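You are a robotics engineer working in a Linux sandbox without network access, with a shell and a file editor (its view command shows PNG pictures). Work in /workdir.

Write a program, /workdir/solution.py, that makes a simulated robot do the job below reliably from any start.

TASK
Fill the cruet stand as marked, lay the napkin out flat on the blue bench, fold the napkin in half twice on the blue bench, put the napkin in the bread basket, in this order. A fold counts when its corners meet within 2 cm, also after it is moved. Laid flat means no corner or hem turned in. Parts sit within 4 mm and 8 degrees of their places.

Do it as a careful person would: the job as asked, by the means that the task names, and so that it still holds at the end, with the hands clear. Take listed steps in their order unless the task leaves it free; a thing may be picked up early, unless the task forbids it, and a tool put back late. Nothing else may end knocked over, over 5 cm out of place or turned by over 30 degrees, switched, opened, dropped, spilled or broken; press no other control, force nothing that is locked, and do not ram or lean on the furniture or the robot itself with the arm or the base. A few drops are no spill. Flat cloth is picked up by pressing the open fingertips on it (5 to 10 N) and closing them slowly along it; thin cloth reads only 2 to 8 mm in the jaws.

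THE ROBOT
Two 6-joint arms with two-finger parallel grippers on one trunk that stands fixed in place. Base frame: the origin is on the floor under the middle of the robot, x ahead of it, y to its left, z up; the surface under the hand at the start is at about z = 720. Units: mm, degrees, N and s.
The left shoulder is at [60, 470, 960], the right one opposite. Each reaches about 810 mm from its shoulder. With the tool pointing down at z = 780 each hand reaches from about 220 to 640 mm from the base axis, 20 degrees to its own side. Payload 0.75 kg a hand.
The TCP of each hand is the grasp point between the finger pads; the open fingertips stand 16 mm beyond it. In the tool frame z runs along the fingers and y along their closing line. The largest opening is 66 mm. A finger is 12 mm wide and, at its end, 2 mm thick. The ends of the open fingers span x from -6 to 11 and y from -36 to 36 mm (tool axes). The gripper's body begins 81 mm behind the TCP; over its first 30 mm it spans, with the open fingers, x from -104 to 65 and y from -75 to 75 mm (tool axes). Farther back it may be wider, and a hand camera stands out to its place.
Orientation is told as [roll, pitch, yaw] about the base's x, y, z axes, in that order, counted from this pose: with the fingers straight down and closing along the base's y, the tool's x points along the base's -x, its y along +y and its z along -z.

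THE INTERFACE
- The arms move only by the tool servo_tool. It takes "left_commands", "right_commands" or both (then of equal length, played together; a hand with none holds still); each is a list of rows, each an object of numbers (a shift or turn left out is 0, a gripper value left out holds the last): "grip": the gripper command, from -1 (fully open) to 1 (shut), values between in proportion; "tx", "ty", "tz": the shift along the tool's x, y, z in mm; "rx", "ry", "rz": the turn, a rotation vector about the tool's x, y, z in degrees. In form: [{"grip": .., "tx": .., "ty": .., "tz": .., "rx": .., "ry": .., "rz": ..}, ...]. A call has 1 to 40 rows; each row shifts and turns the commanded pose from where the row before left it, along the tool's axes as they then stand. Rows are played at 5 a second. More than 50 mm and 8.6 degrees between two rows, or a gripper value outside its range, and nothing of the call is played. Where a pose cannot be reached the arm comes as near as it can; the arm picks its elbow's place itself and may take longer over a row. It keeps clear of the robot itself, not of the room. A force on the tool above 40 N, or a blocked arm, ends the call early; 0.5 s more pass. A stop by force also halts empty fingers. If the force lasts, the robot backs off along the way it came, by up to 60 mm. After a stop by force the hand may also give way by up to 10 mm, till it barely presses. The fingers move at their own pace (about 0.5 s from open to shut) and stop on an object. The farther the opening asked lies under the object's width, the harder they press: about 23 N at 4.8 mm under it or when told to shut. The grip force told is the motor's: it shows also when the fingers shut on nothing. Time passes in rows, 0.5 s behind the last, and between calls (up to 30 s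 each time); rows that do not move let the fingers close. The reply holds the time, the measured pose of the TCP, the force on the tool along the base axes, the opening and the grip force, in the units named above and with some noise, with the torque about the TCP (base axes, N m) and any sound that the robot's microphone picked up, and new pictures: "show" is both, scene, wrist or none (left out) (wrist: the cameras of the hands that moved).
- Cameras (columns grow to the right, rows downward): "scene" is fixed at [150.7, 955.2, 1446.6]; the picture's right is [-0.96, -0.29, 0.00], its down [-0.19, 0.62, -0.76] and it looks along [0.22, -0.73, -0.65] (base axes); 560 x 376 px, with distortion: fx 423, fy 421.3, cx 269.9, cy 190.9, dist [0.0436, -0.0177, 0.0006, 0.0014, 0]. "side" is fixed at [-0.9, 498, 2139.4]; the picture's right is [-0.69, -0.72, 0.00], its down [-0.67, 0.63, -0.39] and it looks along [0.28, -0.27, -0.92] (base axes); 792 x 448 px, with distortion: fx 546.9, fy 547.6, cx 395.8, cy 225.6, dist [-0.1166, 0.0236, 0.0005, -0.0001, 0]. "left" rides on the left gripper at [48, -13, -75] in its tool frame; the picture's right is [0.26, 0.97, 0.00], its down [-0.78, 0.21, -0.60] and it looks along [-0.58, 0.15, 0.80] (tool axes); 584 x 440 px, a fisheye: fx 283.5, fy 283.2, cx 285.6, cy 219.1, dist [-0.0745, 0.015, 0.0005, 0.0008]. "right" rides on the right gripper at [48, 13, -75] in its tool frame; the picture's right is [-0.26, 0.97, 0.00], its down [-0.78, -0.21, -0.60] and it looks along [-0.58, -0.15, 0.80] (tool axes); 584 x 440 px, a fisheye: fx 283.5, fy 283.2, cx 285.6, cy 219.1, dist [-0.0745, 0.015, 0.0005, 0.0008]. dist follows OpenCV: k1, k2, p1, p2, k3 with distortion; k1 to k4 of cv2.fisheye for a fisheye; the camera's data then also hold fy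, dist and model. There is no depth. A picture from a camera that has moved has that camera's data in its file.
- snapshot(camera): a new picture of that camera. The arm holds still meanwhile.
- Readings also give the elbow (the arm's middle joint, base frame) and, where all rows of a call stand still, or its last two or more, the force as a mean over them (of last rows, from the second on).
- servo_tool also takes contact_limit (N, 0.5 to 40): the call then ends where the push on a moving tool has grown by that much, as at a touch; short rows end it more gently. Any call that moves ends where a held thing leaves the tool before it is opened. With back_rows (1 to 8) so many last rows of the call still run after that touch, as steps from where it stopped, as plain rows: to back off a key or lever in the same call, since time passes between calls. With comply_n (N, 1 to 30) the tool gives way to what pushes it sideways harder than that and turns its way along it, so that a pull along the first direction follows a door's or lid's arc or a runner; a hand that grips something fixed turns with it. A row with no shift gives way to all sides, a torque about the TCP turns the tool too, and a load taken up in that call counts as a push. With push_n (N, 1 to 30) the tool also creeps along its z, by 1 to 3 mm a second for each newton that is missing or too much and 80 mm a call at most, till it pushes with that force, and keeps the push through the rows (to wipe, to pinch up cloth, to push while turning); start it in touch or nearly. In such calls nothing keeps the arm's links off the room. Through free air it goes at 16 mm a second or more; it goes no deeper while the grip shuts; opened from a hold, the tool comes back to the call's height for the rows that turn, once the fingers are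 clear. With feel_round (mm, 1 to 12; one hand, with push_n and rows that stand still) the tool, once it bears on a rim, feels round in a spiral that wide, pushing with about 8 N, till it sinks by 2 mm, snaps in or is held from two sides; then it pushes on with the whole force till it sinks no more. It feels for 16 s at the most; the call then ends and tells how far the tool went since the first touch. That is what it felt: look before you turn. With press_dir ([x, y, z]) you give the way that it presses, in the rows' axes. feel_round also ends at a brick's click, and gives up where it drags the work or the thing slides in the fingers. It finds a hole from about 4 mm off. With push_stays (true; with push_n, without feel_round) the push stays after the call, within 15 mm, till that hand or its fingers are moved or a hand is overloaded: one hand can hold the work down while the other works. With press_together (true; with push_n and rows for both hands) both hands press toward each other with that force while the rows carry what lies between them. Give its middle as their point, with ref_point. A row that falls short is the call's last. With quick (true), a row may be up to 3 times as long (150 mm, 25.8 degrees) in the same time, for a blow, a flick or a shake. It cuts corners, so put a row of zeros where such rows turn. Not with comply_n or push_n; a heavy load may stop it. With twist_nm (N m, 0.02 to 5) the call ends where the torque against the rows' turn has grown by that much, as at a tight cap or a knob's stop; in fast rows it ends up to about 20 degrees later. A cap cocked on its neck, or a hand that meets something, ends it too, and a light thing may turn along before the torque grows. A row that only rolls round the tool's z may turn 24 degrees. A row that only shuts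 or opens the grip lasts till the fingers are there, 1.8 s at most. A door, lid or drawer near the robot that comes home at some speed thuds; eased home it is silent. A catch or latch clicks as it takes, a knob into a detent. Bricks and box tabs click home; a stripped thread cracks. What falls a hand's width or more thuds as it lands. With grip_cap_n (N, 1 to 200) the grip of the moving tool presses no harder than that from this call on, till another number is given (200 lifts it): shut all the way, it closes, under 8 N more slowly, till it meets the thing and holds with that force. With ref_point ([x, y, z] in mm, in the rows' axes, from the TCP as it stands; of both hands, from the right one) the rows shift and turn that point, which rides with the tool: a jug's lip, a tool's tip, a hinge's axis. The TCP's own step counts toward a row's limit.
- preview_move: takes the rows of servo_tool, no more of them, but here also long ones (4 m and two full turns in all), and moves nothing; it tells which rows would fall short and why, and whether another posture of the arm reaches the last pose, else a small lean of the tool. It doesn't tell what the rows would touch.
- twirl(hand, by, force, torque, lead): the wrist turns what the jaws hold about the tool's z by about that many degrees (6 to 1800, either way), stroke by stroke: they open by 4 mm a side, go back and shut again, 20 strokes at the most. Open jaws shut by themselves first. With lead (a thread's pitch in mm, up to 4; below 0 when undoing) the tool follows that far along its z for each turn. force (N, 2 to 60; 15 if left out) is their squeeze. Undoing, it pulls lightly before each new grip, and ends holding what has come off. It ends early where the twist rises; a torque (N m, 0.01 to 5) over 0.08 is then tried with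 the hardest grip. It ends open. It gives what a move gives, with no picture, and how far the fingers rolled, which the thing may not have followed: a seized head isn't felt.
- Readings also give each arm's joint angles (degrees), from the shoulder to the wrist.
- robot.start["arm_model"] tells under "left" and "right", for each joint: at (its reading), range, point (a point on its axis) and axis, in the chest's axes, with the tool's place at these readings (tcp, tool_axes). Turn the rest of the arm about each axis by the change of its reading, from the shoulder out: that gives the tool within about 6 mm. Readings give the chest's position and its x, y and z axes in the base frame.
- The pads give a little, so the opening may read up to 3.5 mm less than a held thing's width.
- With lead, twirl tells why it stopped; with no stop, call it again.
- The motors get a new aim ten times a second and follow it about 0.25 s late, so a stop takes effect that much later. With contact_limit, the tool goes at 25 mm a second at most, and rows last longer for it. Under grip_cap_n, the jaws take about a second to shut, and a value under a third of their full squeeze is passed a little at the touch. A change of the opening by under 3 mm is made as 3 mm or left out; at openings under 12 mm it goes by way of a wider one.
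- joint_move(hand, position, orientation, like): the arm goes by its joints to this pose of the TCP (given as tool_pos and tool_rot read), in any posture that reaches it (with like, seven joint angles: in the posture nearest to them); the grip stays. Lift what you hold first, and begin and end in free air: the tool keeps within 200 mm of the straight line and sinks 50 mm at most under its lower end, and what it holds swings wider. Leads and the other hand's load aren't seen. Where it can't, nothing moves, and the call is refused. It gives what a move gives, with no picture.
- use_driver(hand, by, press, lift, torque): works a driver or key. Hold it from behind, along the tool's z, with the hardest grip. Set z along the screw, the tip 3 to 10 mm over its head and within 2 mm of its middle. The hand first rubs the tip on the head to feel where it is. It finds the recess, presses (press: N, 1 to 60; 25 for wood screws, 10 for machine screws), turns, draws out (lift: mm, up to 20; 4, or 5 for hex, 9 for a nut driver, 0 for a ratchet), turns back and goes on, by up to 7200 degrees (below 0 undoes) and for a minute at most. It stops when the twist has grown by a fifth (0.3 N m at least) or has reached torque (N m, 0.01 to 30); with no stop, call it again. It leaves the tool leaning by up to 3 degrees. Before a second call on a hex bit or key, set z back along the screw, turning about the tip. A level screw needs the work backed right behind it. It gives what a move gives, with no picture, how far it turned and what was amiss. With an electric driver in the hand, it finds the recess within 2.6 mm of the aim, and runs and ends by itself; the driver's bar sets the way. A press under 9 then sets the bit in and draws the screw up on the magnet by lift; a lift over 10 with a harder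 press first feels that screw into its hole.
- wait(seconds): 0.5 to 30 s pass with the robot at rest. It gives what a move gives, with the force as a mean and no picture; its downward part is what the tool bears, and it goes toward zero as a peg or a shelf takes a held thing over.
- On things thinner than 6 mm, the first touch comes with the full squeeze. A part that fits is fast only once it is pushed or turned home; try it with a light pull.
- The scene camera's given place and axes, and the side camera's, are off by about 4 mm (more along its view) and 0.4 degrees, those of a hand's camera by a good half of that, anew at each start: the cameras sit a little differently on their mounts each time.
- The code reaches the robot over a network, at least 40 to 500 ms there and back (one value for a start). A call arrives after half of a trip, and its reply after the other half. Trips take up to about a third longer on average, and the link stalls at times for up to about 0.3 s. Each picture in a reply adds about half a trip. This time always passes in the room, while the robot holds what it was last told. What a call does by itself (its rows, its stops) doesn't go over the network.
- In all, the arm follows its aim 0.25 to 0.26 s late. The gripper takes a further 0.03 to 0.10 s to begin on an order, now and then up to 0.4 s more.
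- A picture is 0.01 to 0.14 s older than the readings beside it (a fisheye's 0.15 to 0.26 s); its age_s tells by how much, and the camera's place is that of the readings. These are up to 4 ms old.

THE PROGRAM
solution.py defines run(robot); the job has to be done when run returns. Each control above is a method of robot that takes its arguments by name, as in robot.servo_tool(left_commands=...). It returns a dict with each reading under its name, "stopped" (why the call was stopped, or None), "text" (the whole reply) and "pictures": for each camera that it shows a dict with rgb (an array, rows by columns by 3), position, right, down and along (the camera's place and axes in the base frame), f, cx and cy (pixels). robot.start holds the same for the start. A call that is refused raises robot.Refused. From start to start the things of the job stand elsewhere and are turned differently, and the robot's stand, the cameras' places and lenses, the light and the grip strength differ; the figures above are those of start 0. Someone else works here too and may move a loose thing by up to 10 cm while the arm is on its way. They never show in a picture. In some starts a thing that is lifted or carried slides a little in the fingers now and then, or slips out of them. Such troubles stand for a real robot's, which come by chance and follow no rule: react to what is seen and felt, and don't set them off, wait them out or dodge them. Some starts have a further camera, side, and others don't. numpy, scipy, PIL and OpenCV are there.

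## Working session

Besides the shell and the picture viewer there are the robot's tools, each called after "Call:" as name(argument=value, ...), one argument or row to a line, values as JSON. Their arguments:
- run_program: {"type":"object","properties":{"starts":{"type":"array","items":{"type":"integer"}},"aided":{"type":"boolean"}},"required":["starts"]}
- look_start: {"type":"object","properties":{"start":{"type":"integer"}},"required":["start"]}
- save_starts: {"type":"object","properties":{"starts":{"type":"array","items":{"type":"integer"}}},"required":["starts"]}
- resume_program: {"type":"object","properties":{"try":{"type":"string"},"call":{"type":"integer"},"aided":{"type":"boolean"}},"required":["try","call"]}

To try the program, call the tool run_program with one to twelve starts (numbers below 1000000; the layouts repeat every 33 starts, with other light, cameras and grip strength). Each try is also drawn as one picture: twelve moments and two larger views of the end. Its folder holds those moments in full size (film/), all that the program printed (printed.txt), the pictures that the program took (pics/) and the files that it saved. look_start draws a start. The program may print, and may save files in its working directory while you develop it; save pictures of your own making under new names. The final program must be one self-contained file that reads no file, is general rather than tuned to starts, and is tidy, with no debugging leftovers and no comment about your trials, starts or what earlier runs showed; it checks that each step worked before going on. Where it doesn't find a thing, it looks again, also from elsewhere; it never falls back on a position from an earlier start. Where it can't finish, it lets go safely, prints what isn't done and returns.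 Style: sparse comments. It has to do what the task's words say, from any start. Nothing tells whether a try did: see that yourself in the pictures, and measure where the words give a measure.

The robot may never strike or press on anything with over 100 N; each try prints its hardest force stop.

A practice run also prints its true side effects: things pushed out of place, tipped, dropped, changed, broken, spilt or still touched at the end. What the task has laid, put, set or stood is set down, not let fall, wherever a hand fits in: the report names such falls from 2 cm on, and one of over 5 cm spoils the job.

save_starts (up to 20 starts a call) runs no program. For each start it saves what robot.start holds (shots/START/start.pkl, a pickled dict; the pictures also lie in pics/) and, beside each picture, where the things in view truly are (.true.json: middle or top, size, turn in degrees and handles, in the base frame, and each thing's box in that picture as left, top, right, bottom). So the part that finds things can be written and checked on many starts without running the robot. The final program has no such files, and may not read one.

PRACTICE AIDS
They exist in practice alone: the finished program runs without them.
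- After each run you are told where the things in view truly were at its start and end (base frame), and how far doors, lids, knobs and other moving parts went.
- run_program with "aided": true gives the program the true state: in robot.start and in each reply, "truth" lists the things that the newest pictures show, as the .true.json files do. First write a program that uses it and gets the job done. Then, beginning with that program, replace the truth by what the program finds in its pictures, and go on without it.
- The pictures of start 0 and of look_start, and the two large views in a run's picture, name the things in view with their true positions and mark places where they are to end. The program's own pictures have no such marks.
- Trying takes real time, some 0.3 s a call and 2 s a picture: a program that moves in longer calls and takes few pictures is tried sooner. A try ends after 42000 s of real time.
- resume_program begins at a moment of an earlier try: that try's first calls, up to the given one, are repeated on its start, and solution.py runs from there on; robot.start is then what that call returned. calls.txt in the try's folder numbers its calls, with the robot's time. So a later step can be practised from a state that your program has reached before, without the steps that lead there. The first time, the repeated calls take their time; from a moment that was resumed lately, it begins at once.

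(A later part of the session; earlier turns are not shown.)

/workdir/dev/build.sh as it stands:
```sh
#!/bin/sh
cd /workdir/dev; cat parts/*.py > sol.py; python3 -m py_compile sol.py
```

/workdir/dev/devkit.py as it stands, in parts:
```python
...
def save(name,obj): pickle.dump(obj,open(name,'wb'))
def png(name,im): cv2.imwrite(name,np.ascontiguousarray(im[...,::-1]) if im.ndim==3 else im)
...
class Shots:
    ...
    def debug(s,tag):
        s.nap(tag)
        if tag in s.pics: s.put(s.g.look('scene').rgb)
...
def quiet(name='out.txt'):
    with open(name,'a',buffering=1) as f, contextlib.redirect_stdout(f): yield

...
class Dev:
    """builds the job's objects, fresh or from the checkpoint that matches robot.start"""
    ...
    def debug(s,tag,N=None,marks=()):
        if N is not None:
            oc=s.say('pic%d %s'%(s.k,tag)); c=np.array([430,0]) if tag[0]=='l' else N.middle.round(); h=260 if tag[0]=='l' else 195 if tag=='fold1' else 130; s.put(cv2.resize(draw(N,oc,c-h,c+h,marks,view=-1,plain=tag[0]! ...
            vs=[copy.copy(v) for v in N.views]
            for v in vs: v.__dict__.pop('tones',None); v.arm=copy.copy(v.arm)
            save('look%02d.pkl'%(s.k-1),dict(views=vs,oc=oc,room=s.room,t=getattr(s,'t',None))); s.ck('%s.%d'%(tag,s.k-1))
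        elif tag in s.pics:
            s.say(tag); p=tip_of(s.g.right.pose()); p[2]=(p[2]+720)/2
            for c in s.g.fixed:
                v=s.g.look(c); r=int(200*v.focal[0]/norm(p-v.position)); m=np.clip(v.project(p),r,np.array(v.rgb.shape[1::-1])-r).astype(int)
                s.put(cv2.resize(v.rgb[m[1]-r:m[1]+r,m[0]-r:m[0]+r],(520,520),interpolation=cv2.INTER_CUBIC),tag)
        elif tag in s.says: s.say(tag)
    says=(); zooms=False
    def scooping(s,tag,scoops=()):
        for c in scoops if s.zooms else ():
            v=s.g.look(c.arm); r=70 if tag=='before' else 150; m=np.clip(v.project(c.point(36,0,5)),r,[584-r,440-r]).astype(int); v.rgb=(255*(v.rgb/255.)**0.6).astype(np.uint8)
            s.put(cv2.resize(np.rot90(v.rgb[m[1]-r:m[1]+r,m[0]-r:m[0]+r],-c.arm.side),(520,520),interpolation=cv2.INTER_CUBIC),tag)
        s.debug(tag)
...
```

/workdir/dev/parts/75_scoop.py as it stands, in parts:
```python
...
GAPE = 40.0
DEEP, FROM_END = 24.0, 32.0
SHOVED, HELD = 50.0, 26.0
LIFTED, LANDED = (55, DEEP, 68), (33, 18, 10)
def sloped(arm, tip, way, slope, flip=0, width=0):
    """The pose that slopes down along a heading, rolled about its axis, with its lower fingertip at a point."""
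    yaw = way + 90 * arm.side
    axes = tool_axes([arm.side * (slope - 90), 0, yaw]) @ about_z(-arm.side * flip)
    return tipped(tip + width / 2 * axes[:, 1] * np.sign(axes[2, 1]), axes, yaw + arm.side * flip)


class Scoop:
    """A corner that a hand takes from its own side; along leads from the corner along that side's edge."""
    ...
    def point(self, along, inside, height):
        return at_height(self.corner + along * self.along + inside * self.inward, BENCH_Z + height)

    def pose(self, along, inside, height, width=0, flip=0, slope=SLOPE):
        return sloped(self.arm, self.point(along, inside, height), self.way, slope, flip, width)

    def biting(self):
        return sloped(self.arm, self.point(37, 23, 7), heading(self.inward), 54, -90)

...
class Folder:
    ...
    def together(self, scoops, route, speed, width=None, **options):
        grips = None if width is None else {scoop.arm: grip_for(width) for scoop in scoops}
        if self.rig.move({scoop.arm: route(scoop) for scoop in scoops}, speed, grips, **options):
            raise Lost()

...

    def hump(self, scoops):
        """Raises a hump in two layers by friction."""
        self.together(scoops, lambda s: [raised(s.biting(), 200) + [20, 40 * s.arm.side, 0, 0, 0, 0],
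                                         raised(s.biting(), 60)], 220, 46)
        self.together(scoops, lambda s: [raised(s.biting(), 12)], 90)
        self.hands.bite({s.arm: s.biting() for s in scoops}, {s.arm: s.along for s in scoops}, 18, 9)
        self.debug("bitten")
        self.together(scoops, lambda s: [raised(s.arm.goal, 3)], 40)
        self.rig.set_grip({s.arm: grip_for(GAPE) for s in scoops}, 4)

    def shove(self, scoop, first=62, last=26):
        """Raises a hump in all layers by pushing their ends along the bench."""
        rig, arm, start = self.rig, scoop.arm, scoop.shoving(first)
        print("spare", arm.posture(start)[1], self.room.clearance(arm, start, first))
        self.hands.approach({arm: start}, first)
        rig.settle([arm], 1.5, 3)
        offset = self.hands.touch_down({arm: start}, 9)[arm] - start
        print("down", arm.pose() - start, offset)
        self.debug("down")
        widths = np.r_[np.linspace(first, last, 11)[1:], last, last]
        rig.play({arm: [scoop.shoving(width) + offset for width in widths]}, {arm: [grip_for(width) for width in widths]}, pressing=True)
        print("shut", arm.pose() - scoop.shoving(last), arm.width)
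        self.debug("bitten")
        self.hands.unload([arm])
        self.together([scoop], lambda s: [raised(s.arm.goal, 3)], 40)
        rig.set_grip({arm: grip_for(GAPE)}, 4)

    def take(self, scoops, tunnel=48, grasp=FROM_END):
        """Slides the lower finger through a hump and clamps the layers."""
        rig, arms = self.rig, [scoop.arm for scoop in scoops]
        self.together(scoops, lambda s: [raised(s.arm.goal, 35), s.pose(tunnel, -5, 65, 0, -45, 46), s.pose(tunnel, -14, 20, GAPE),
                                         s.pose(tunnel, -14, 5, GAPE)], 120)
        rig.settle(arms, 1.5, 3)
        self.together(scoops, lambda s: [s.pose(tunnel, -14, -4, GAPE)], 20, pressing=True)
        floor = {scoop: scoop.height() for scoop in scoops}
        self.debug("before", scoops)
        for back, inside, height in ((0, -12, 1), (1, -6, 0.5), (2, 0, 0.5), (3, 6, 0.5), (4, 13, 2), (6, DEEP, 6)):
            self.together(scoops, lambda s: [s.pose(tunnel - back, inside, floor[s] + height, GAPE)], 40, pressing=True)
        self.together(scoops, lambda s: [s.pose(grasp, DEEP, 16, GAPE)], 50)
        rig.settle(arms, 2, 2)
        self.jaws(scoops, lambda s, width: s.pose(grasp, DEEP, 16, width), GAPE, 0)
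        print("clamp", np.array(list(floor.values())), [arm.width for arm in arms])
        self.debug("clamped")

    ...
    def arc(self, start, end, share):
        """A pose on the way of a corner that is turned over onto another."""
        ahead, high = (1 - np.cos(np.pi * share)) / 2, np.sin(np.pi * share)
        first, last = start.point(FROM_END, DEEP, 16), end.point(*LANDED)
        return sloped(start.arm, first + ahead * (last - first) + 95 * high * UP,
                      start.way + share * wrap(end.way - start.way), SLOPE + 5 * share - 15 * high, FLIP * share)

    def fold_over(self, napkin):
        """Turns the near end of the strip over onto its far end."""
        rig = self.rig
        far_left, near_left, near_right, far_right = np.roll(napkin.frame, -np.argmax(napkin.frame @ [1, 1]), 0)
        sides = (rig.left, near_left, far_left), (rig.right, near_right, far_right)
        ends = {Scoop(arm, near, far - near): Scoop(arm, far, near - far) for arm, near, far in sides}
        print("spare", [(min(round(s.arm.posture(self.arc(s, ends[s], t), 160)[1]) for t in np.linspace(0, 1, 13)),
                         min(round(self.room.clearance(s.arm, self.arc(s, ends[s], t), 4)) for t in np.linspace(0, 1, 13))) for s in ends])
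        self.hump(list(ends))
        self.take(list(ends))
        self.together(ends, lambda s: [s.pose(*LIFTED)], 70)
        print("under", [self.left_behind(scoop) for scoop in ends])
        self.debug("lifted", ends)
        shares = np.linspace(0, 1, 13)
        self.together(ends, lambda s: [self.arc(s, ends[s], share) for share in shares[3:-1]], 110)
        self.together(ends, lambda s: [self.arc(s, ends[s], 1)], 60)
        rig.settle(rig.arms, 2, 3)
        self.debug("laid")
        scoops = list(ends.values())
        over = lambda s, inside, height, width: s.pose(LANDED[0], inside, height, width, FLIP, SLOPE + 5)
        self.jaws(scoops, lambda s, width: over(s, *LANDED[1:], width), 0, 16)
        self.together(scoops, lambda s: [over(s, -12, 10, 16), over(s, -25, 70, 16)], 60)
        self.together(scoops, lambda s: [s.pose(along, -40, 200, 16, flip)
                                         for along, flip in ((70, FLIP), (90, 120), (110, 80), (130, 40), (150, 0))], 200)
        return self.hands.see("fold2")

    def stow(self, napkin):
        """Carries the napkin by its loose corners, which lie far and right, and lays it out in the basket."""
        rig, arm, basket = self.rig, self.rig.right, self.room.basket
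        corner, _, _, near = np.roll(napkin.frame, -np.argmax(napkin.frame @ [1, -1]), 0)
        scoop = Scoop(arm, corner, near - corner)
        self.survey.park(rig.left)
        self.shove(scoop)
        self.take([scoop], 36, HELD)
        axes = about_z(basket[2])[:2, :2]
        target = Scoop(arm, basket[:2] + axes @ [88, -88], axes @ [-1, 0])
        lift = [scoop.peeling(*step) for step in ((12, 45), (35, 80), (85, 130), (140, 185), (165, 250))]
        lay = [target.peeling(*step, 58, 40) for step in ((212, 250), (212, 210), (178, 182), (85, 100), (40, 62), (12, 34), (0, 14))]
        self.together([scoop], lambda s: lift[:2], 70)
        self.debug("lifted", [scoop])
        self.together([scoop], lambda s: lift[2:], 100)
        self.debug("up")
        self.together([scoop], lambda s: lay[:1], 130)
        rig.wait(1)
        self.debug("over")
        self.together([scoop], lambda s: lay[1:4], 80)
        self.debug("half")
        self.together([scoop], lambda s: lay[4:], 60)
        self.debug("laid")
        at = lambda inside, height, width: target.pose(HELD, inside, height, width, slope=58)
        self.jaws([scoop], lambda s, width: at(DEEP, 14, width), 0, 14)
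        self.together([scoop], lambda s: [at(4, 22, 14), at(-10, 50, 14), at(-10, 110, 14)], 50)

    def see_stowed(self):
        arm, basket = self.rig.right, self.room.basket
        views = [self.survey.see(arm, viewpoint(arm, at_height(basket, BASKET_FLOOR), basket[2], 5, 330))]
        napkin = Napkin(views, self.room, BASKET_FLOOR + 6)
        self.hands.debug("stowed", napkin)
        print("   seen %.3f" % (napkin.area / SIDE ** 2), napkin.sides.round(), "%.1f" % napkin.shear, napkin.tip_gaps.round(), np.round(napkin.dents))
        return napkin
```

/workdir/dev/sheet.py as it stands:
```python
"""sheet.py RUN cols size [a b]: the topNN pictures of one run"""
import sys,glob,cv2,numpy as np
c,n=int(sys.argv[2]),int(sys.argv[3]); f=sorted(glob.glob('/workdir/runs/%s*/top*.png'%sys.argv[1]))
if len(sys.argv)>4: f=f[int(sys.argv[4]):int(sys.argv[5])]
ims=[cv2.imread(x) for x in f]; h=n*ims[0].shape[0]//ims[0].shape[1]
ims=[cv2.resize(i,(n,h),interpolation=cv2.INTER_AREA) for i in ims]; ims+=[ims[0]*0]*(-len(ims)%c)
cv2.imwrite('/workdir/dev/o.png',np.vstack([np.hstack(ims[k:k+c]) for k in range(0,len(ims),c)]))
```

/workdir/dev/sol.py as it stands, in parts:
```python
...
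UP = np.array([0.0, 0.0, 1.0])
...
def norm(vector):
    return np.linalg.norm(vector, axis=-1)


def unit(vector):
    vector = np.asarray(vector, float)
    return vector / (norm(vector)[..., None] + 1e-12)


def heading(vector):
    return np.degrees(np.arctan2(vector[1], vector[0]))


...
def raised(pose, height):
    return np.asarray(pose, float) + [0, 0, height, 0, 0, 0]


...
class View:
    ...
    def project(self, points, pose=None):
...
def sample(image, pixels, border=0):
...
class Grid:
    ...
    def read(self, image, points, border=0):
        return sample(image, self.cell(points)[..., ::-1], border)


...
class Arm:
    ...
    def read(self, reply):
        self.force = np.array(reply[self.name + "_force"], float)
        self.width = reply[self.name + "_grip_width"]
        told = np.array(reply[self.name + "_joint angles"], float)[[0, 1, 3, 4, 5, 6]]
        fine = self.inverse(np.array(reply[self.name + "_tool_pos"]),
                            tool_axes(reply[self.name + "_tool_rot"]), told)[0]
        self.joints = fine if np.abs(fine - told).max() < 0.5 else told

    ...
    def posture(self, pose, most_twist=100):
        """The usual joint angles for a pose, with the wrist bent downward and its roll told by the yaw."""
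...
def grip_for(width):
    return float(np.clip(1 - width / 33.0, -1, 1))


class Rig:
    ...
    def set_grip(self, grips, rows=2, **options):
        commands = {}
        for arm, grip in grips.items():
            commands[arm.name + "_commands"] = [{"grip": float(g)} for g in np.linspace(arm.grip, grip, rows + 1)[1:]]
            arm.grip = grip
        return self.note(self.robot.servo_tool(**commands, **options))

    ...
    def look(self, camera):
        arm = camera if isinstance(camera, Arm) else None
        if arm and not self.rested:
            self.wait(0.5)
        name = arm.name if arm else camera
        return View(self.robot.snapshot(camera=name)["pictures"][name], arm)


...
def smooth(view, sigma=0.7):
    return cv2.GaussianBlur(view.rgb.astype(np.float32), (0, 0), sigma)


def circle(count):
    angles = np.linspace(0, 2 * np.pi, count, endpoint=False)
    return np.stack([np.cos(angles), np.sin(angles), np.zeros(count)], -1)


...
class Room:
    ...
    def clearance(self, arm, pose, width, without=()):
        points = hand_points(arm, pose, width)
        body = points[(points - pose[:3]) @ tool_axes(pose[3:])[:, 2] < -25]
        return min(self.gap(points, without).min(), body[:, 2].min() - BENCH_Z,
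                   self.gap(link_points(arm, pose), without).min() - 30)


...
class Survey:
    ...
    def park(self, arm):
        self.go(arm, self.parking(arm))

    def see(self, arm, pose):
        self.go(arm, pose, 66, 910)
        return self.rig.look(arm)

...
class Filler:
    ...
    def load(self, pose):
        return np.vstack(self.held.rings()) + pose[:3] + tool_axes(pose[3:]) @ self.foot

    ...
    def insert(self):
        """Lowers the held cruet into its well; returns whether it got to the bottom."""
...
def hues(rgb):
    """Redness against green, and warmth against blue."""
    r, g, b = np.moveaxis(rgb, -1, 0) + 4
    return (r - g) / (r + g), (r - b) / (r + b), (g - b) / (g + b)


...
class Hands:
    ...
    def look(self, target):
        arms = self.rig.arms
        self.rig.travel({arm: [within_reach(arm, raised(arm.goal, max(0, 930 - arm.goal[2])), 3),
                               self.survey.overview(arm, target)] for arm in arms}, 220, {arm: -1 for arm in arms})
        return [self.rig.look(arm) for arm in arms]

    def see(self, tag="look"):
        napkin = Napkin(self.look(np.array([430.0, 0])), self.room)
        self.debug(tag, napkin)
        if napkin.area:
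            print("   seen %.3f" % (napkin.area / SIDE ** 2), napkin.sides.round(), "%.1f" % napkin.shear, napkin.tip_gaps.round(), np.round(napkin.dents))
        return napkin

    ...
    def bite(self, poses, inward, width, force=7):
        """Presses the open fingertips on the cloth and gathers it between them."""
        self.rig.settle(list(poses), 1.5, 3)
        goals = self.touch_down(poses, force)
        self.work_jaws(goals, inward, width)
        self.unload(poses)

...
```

View /workdir/dev/o.png

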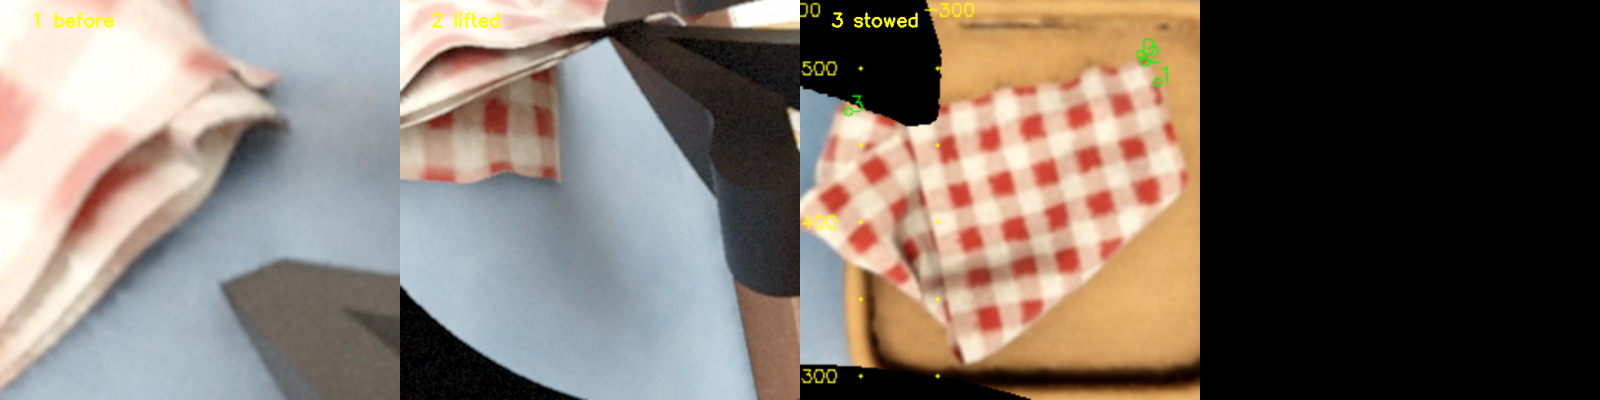

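```bash
cd /workdir; for r in 045 046 075; do echo == $r; cut -c1-200 runs/${r}_*/printed.txt | tail -22; done; cat dev/x_stow.py | head -60
```

```text
== 045
[403.7 -36.  741.    2.6   0.   90. ] [-33.    0.    1.5]
right [403.7 -36.  741.    2.6   0.   90. ] [-30.1   2.9   2.9] 6.7 [6.6 7.  2.6]
[(6.5, np.float64(731.1))]
4.2
up [[379, -52, 735], [369, -36, 745], [370, -38, 755], [371, -25, 778]] 0.23 778.0 
4.2
mid [[350, -27, 809], [339, -11, 819], [340, -14, 829], [341, 0, 851]] 0.16 851.0 
4.2
high [[321, 2, 927], [313, 19, 937], [313, 17, 948], [316, 31, 970]] 0.1 970.0 
== 046
right [410.9 -36.  741.    3.3   0.   90. ] [-23.4   1.    3.2] 3.6 [7.4 7.4 1.2]
[(3.4, np.float64(732.9))]
3.4
up [[392, -46, 743], [384, -33, 750], [384, -37, 751], [381, -31, 774]] 0.24 774.0 
3.4
high [[331, 9, 948], [324, 21, 955], [324, 17, 957], [320, 23, 979]] 0.1 979.0 
3.4
over [[407, -289, 742], [396, -278, 749], [396, -283, 751], [393, -276, 773]] 0.21 773.0 
free [[410, -299, 736], [412, -289, 730], [419, -292, 729], [427, -282, 737]] 0.23 755.0 
spread [[410, -306, 730], [413, -300, 729], [428, -298, 727], [432, -287, 727]] 0.24 753.0 
free [[410, -306, 730], [413, -300, 729], [428, -298, 727], [432, -287, 727]] 0.24 753.0 
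== 075
1477 pic0 fold2 [[590, -49, 14], [586, -58, 1], [580, -60, 2], [583, -60, 1]] 0.25 top 21 shear {(1, 0): [-4, -9, -13], (2, 0): [-10, -11, -12], (2, 1): [-6, -2, 1], (3, 0): [-7, -11, -13], (3, 1): [-
   seen 0.260 [173. 167. 165. 170.] 0.3 [ 5. 10.  4.  3.] [7. 3.]
stow 6.501278811583305 -36
pinch [(3.7, array([567.7, -21.3, 729. ]))]
layers 3.7
1493 up [[587, -4, 46], [578, -16, 29], [573, -16, 26], [573, -24, 19]] 0.22 top 56 shear {(1, 0): [-9, -12, -17], (2, 0): [-14, -12, -20], (2, 1): [-5, 0, -3], (3, 0): [-15, -20, -27], (3, 1): [-6, -
1501 over [[375, -294, 232], [356, -305, 226], [351, -305, 227], [345, -313, 223]] 0.11 top 277 shear {(1, 0): [-19, -11, -6], (2, 0): [-24, -10, -5], (2, 1): [-5, 1, 1], (3, 0): [-30, -18, -9], (3, 1
1516 pic2 stowed [[507, -428, 13], [494, -446, 7], [486, -445, 7], [474, -440, 7]] 0.2 top 53 shear {(1, 0): [-13, -18, -6], (2, 0): [-21, -17, -6], (2, 1): [-8, 1, 0], (3, 0): [-33, -11, -6], (3, 1):
   seen 0.208 [103. 153. 179. 191.] -13.5 [ 7.  4.  3. 16.] [10.  5.]
import sys; sys.path.insert(0,'/workdir/dev')
from devkit import *
def run(robot):
    g,S,T0,room,nap=setup(robot,'041_start0'); L,R=g.arms; H=Hands(g,S,room); k=0
    W=52
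    d=toward(180); xy=np.array([436-W/2,-36.])
    c,pose=H.pinch_poses(R,xy,180,W,(0,))[0]
    pose=tipped(tip_of(pose),turn([0,np.degrees(3/W),0])@tool_axes(pose[3:]),pose[5])
    g.travel({L:[S.parking(L)],R:[raised(pose,150)]},220); g.travel({R:[raised(pose,50)]})
    H.pinch({R:pose},{R:d},W)
    at=lambda xy,h:leaning(R,np.r_[xy,720+h],pose[5])
    here=xy+W/2*d; b=room.basket[:2]; e=toward(135)
    g.move({R:[at(here,25)]},60); print(R.width); nap('up')
    g.move({R:[at(here+40*e,100),at(here+80*e,235)]},100); print(R.width); nap('high')
    end=b+[90-42,-90+24]
    g.move({R:[at(b+95*e,235)]},130); g.wait(1); png('top0.png',g.look('scene').rgb)
    g.move({R:[at(b+95*e,200),at(b+35*e,160),at(end,26)]},90); g.wait(0.5); print(R.width); nap('over')
    H.floor[R]+=6
    goals=H.touch_down({R:at(end,13)},3)
    f=np.linspace(0,1,5)[1:]
    g.play({R:[goals[R]+np.r_[-x*12*d,0,0,0,0] for x in f]},{R:1+f*(grip_for(28)-1)},pressing=True)
    g.travel({R:[at(end-12*d,70)]},80); g.wait(.5); nap('free'); png('top1.png',g.look(R).rgb)
    p=end+12*d
    g.travel({R:[at(p,70),at(p,25)]},80,{R:1}); g.settle([R],2,2)
    goals=H.touch_down({R:at(p,13)},4); f=np.linspace(0,1,11)[1:]
    g.play({R:[goals[R]+np.r_[-x*31*d,0,0,0,0] for x in f]},{R:1+f*(grip_for(62)-1)},pressing=True)
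    g.travel({R:[raised(R.pose(),60)]}); g.wait(.5); nap('spread'); png('top2.png',g.look(R).rgb)
    S.go(R,H.overview(R,room.basket)); g.wait(0.5); v=g.look(R); oc=nap('free')
    png('top3.png',topview([v],oc,(190,-400),(560,0),z=730))
```

```bash
cd /workdir/dev; python3 - <<'E'
s=open('parts/75_scoop.py').read()
s=s.replace('''    def biting(self):
        return sloped(self.arm, self.point(37, 23, 7), heading(self.inward), 54, -90)''','''    def biting(self, along):
        return sloped(self.arm, self.point(along, 23, 7), heading(self.inward), 54, -90)''')
old=s[s.index('    def hump(self'):s.index('    def shove(')]
new='''    def hump(self, scoops, along=37, width=18):
        """Raises a hump in two layers by friction."""
        self.together(scoops, lambda s: [raised(s.biting(along), 200) + [20, 40 * s.arm.side, 0, 0, 0, 0],
                                         raised(s.biting(along), 60)], 220, 46)
        self.together(scoops, lambda s: [raised(s.biting(along), 12)], 90)
        self.hands.bite({s.arm: s.biting(along) for s in scoops}, {s.arm: s.along for s in scoops}, width, 9)
        self.debug("bitten")
        self.together(scoops, lambda s: [raised(s.arm.goal, 3)], 40)
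        self.rig.set_grip({s.arm: grip_for(GAPE) for s in scoops}, 4)
        self.together(scoops, lambda s: [raised(s.arm.goal, 35)], 120)

    def prepare(self, napkin):
        """Leaves a hump in the strip's far hem, for a finger to get under the folded napkin."""
        corner, _, _, near = np.roll(napkin.frame, -np.argmax(napkin.frame @ [1, -1]), 0)
        self.survey.park(self.rig.left)
        self.hump([Scoop(self.rig.right, corner, near - corner)], 70, 20)
        return self.hands.see("fold1")

'''
s=s.replace(old,new)
s=s.replace("[raised(s.arm.goal, 35), s.pose(tunnel, -5, 65, 0, -45, 46), s.pose(tunnel, -14, 20, GAPE),","[s.pose(tunnel, -5, 65, 0, -45, 46), s.pose(tunnel, -14, 20, GAPE),")
s=s.replace('''        self.shove(scoop)
        self.take([scoop], 36, HELD)''','''        self.together([scoop], lambda s: [s.pose(60, -40, 200, 0, -45, 46)], 200, GAPE)
        self.take([scoop], 60, HELD)''')
s=s.replace("SHOVED, HELD = 50.0, 26.0","SHOVED, HELD = 50.0, 30.0")
s=s.replace('''        rig.set_grip({arm: grip_for(GAPE)}, 4)
''','''        rig.set_grip({arm: grip_for(GAPE)}, 4)
        self.together([scoop], lambda s: [raised(s.arm.goal, 35)], 120)
''')
s=s.replace('''        print("spare", [(min(round(s.arm.posture(self.arc(s, ends[s], t), 160)[1]) for t in np.linspace(0, 1, 13)),
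                         min(round(self.room.clearance(s.arm, self.arc(s, ends[s], t), 4)) for t in np.linspace(0, 1, 13))) for s in ends])
''','')
open('parts/75_scoop.py','w').write(s)
s=open('devkit.py').read()
s=s.replace("            for c in s.g.fixed:\n                v=s.g.look(c); r=int(200","            for c in s.cams:\n                v=s.g.look(c); r=int(200").replace("    says=(); zooms=False","    says=(); zooms=False; cams=('scene',)")
s=s.replace("m=np.clip(v.project(c.point(36,0,5))","m=np.clip(v.project(c.point(45,0,5))").replace("r=70 if tag=='before'","r=85 if tag=='before'")
open('devkit.py','w').write(s)
E
./build.sh; cat > ../solution.py <<'E'
import sys; sys.path.insert(0,'/workdir/dev')
from devkit import *
def run(robot):
    D=Dev(robot); g,S,M,F,H,K=D.g,D.S,D.M,D.F,D.H,D.K
    D.says=('before','clamped','laid'); D.pics=('up','half')
    with quiet(): N=H.see('fold1')
    N=K.prepare(N); N=K.fold_over(N); D.zooms=True
    K.stow(N); K.see_stowed()
E
```

```text
(no output)
```

Call:
resume_program(
  try="057_start8",
  call=956,
  aided=true,
)

```text
start 8: the program ran to its end; ended at 1558 s after 109 calls; force stops 0; side effects: cs basket was pushed out of place; picture: runs/083_start8/film.png
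truly, at the start (base frame, mm): cruet stand middle [321.0, 403.0, 798.0], turned -84.0 degrees; oil flask middle [387.0, 566.0, 783.0], turned 9.0 degrees; vinegar flask middle [448.0, 458.0, 783.0], turned -168.0 degrees; salt shaker middle [500.0, 372.0, 752.0], turned 114.0 degrees; pepper shaker middle [546.0, 271.0, 752.0], turned 164.0 degrees; toothpick pot middle [487.0, 537.0, 753.0], turned 34.0 degrees; napkin middle [419.0, 93.0, 740.0], its own corners [[357.0, 101.0, 721.0], [449.0, 6.0, 721.0], [428.0, 176.0, 748.0], [354.0, 200.0, 721.0]], 20% lying open; blue bench top [490.0, 110.0, 720.0], turned -90.0 degrees; bread basket top [405.0, -210.0, 726.0], turned -90.0 degrees; bread basket middle [405.0, -210.0, 735.0], turned -90.0 degrees
truly, at the end (base frame, mm): cruet stand middle [320.0, 403.0, 798.0], turned -84.0 degrees; oil flask middle [343.0, 450.0, 791.0], turned -19.0 degrees; vinegar flask middle [351.0, 364.0, 791.0], turned -156.0 degrees; salt shaker middle [276.0, 455.0, 760.0], turned 82.0 degrees; pepper shaker middle [290.0, 345.0, 760.0], turned -162.0 degrees; toothpick pot middle [283.0, 399.0, 761.0], turned 58.0 degrees; napkin middle [377.0, -313.0, 739.0], its own corners [[458.0, -448.0, 731.0], [476.0, -449.0, 729.0], [447.0, -224.0, 728.0], [446.0, -231.0, 721.0]], 27% lying open; blue bench top [490.0, 110.0, 720.0], turned -90.0 degrees; bread basket top [407.0, -373.0, 726.0], turned -90.0 degrees; bread basket middle [407.0, -373.0, 735.0], turned -90.0 degrees
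1435 pic1 fold1 [[264, -88, 1], [267, -88, 7], [569, -73, 6], [573, -72, 1]] 0.48 top 18 gaps [6, 6]
   seen 0.493 [313. 165. 339. 167.] 2.6 [4. 4. 6. 6.] [5. 5.]
1459 before [[275, -89, 1], [274, -87, 3], [573, -69, 5], [577, -69, 1]] 0.47 top 16 gaps [2, 5]
clamp [-3.   0.7] [0.0, 2.1]
1469 clamped [[264, -78, 12], [268, -78, 28], [573, -69, 5], [577, -69, 1]] 0.48 top 29 gaps [16, 5]
under [np.float64(0.8047619047619048), np.float64(0.0)]
1485 laid [[562, -58, 28], [565, -65, 18], [585, -62, 6], [588, -64, 1]] 0.25 top 36 gaps [12, 32, 23, 37, 28, 6]
1502 pic2 fold2 [[558, -70, 20], [573, -69, 8], [586, -62, 4], [588, -64, 1]] 0.26 top 35 gaps [19, 33, 15, 36, 17, 4]
   seen 0.260 [161. 172. 170. 173.] 1.1 [ 5. 13.  2.  5.] [9. 3.]
1517 before [[558, -70, 20], [573, -69, 8], [586, -62, 4], [588, -64, 1]] 0.26 top 35 gaps [19, 33, 15, 36, 17, 4]
clamp [0.6] [2.1]
1528 clamped [[563, -56, 20], [570, -57, 10], [592, -41, 6], [594, -46, 1]] 0.26 top 35 gaps [12, 35, 27, 37, 27, 7]
1535 up [[424, 49, 261], [435, 56, 265], [510, -68, 5], [508, -72, 1]] 0.18 top 265 gaps [13, 6]
1544 half [[411, -373, 106], [424, -371, 111], [447, -230, 10], [446, -237, 2]] 0.26 top 111 gaps [14, 10]
1548 laid [[479, -440, 21], [488, -442, 14], [453, -223, 8], [452, -230, 1]] 0.27 top 53 gaps [11, 9]
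1556 pic7 stowed [[466, -447, 11], [484, -447, 9], [453, -223, 8], [452, -230, 1]] 0.27 top 52 gaps [18, 9]
   seen 0.248 [123. 249. 132. 226.] -26.6 [20.  5. 12. 11.] [20. 20.]
```

```bash
cd /workdir/dev; python3 sheet.py 083_start8 4 400 1 9
```

```text
(no output)
```

View /workdir/dev/o.png

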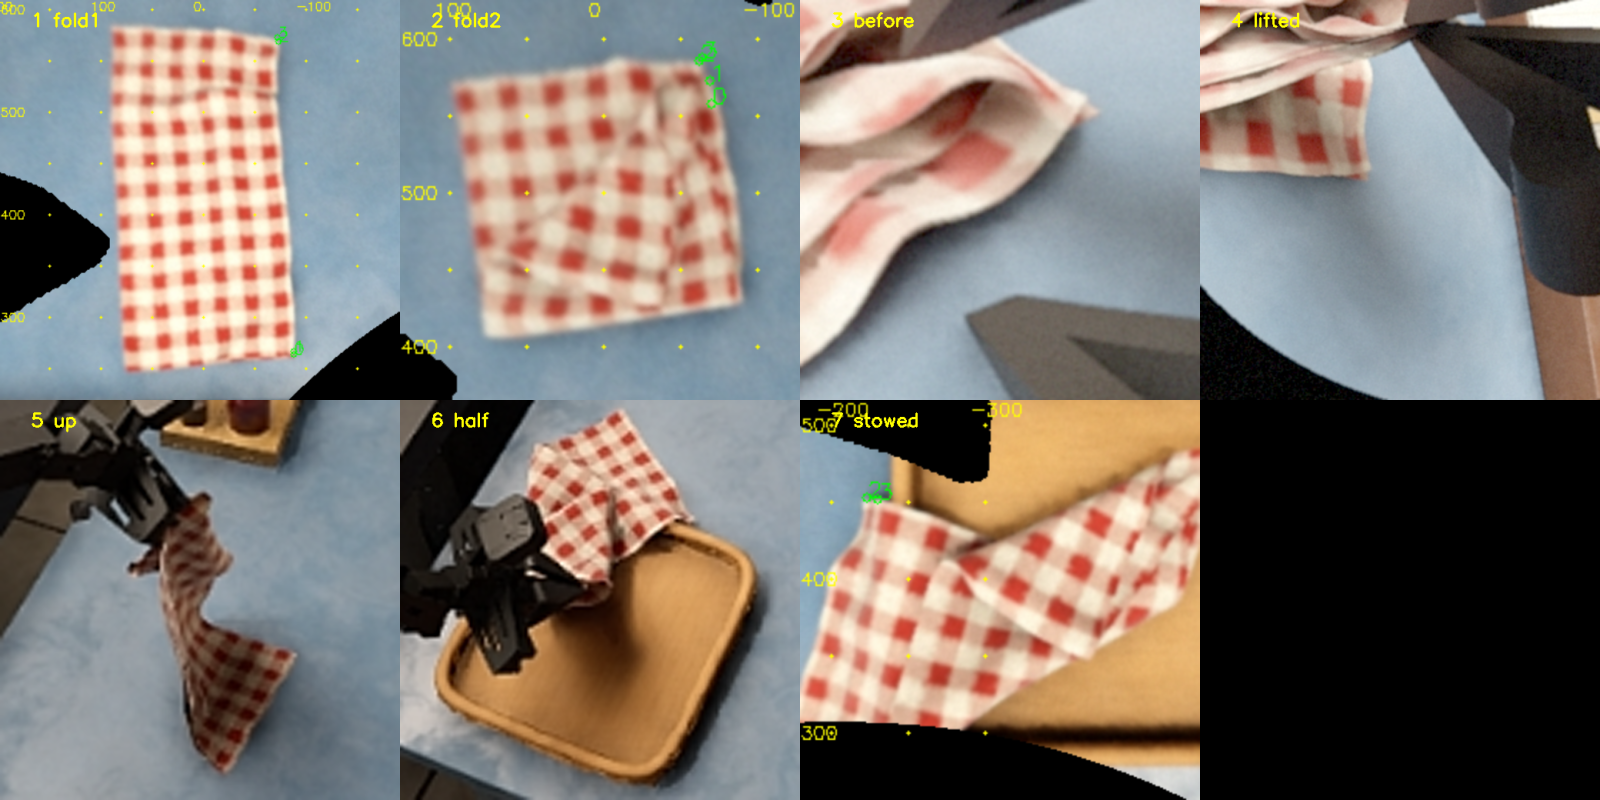

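```bash
cd /workdir/dev; python3 - <<'E'
s=open('parts/75_scoop.py').read()
s=s.replace(s[s.index('    def prepare('):s.index('    def shove(')],'')
s=s.replace('''        self.together([scoop], lambda s: [s.pose(60, -40, 200, 0, -45, 46)], 200, GAPE)
        self.take([scoop], 60, HELD)''','''        self.shove(scoop)
        self.take([scoop], 36, HELD)''').replace("first=62, last=26","first=62, last=21").replace("SHOVED, HELD = 50.0, 30.0","SHOVED, HELD = 50.0, 36.0")
open('parts/75_scoop.py','w').write(s)
s=open('devkit.py').read()
s=s.replace("            v=s.g.look(c.arm); r=85","            v=s.g.look(c.arm); w=copy.copy(v); w.arm=copy.copy(v.arm); k=copy.copy(c); k.arm=w.arm; save('scoop%02d.pkl'%s.k,(tag,w,k)); r=85")
open('devkit.py','w').write(s)
E
./build.sh; cat > ../solution.py <<'E'
import sys; sys.path.insert(0,'/workdir/dev')
from devkit import *
def run(robot):
    D=Dev(robot); g,S,M,F,H,K=D.g,D.S,D.M,D.F,D.H,D.K
    D.says=('before','clamped','laid'); D.pics=('up','half'); D.zooms=True
    with quiet(): N=H.see('fold1')
    N=K.fold_over(N)
    K.stow(N); K.see_stowed()
E
```

```text
(no output)
```

Call:
resume_program(
  try="057_start8",
  call=956,
  aided=true,
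)

```text
start 8: the program ran to its end; ended at 1553 s after 106 calls; force stops 0; side effects: cs basket was pushed out of place; picture: runs/084_start8/film.png
truly, at the start (base frame, mm): cruet stand middle [321.0, 403.0, 798.0], turned -84.0 degrees; oil flask middle [387.0, 566.0, 783.0], turned 9.0 degrees; vinegar flask middle [448.0, 458.0, 783.0], turned -168.0 degrees; salt shaker middle [500.0, 372.0, 752.0], turned 114.0 degrees; pepper shaker middle [546.0, 271.0, 752.0], turned 164.0 degrees; toothpick pot middle [487.0, 537.0, 753.0], turned 34.0 degrees; napkin middle [419.0, 93.0, 740.0], its own corners [[357.0, 101.0, 721.0], [449.0, 6.0, 721.0], [428.0, 176.0, 748.0], [354.0, 200.0, 721.0]], 20% lying open; blue bench top [490.0, 110.0, 720.0], turned -90.0 degrees; bread basket top [405.0, -210.0, 726.0], turned -90.0 degrees; bread basket middle [405.0, -210.0, 735.0], turned -90.0 degrees
truly, at the end (base frame, mm): cruet stand middle [320.0, 403.0, 798.0], turned -84.0 degrees; oil flask middle [343.0, 450.0, 791.0], turned -19.0 degrees; vinegar flask middle [351.0, 364.0, 791.0], turned -156.0 degrees; salt shaker middle [276.0, 455.0, 760.0], turned 82.0 degrees; pepper shaker middle [290.0, 345.0, 760.0], turned -162.0 degrees; toothpick pot middle [283.0, 399.0, 761.0], turned 58.0 degrees; napkin middle [401.0, -366.0, 729.0], its own corners [[463.0, -455.0, 737.0], [460.0, -455.0, 732.0], [458.0, -459.0, 733.0], [459.0, -455.0, 730.0]], 26% lying open; blue bench top [490.0, 110.0, 720.0], turned -90.0 degrees; bread basket top [407.0, -373.0, 726.0], turned -90.0 degrees; bread basket middle [407.0, -373.0, 735.0], turned -90.0 degrees
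1439 before [[267, -83, 1], [269, -82, 5], [581, -59, 4], [584, -59, 1]] 0.48 top 17 gaps [4, 4]
clamp [-3.2  0.9] [1.8, 2.1]
1449 clamped [[256, -73, 11], [265, -73, 18], [580, -60, 4], [583, -59, 1]] 0.48 top 35 gaps [11, 4]
under [np.float64(0.0), np.float64(0.0)]
1464 laid [[577, -46, 29], [574, -50, 18], [581, -60, 5], [584, -60, 1]] 0.25 top 29 gaps [12, 28, 17, 32, 22, 5]
1481 pic5 fold2 [[586, -49, 7], [579, -56, 4], [580, -60, 4], [583, -60, 1]] 0.25 top 19 gaps [10, 12, 4, 12, 6, 4]
   seen 0.259 [167. 167. 169. 170.] 0.9 [5. 8. 4. 3.] [5. 2.]
spare 2.7079354083476233 29.929242256891484
down [-1.2 -1.7 -2.5 -0.2 -0.1  0. ] [ -6.1  -4.4 -17.1   0.5   1.5  -0.6]
shut [ 0.2 -1.9 -2.   0.3  0.  -0.8] 21.2
1513 before [[571, -56, 2], [569, -55, 2], [565, -59, 3], [569, -60, 1]] 0.25 top 19 gaps [2, 6, 5, 4, 5, 4]
clamp [0.6] [2.8]
1522 clamped [[556, -52, 27], [555, -50, 25], [547, -50, 26], [548, -43, 19]] 0.25 top 29 gaps [3, 9, 8, 14, 11, 9]
1530 up [[419, 64, 271], [420, 64, 269], [416, 59, 267], [421, 64, 259]] 0.08 top 271 gaps [2, 7, 6, 12, 10, 10]
1539 half [[397, -379, 113], [398, -378, 111], [395, -383, 108], [400, -378, 101]] 0.2 top 113 gaps [2, 6, 6, 12, 10, 9]
1543 laid [[471, -445, 31], [469, -444, 29], [463, -444, 31], [463, -439, 22]] 0.25 top 31 gaps [2, 8, 6, 13, 10, 10]
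1551 pic10 stowed [[471, -454, 17], [468, -454, 12], [466, -458, 13], [467, -454, 10]] 0.26 top 21 gaps [5, 7, 4, 8, 2, 5]
   seen 0.251 [164. 157. 169. 172.] 0.2 [1. 3. 2. 3.] [7. 4.]
```

```bash
cd /workdir/dev; python3 sheet.py 084_start8 5 320 1 11
```

```text
(no output)
```

View /workdir/dev/o.png

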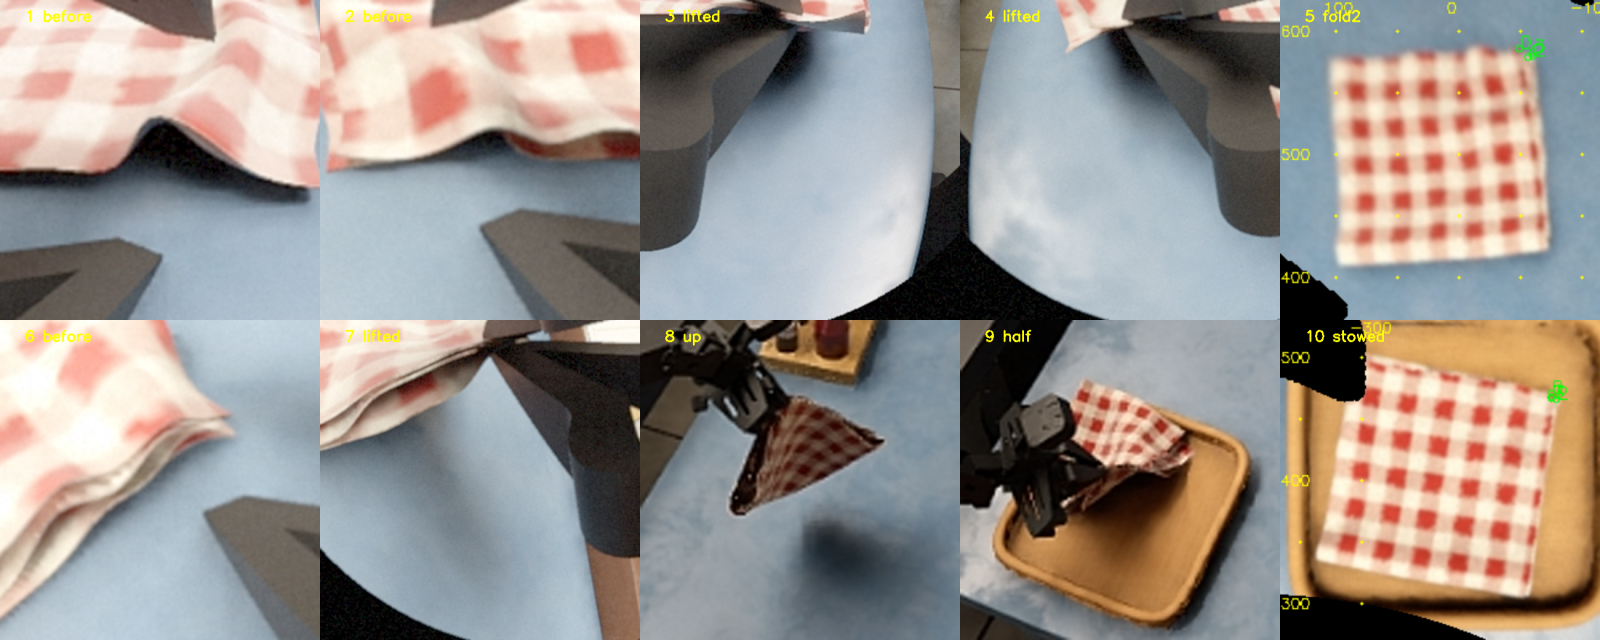

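```bash
cd /workdir/dev; cat > h1.py <<'E'
import sys,glob; sys.path.insert(0,'/workdir/dev')
from devkit import *
ims=[]
for r in sys.argv[1:]:
  for f in sorted(glob.glob('/workdir/runs/%s*/scoop*.pkl'%r)):
    tag,v,s=pickle.load(open(f,'rb'))
    if tag!='before': continue
    al=np.arange(-15,95,.25); h=np.arange(30,-20,-.25)
    P=s.point(0,2,0)+al[None,:,None]*np.r_[s.along,0]+h[:,None,None]*UP
    rgb=sample(smooth(v,.5),v.project(P)); w=hues(rgb)[1]
    im=(255*(rgb/255)**.6).astype(np.uint8); m=np.dstack([np.clip(128+w*500,0,255)]*3).astype(np.uint8)
    for k in (im,m):
        for a in range(0,91,10): cv2.circle(k,(int((a+15)*4),120),1,(0,255,0),-1)
    d=unit(s.point(45,2,0)-v.position); print(f[-24:],'elev',np.degrees(np.arcsin(-d[2])).round(),d[:2]@s.along,d[:2]@s.inward,norm(s.point(45,2,0)-v.position))
    ims.append(np.vstack([im,m]))
ims+=[ims[0]*0]*(-len(ims)%4)
png('o.png',np.vstack([np.hstack(ims[k:k+4]) for k in range(0,len(ims),4)]))
E
python3 h1.py 084
```

```text
s/084_start8/scoop01.pkl elev 42.0 0.187663738097654 0.7174989500738574 111.68397244196665
s/084_start8/scoop02.pkl elev 45.0 0.1944972448832041 0.6787530400452594 116.30505507330142
s/084_start8/scoop06.pkl elev 50.0 -0.45380183696952814 0.45959974298265616 108.64583336523442
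```

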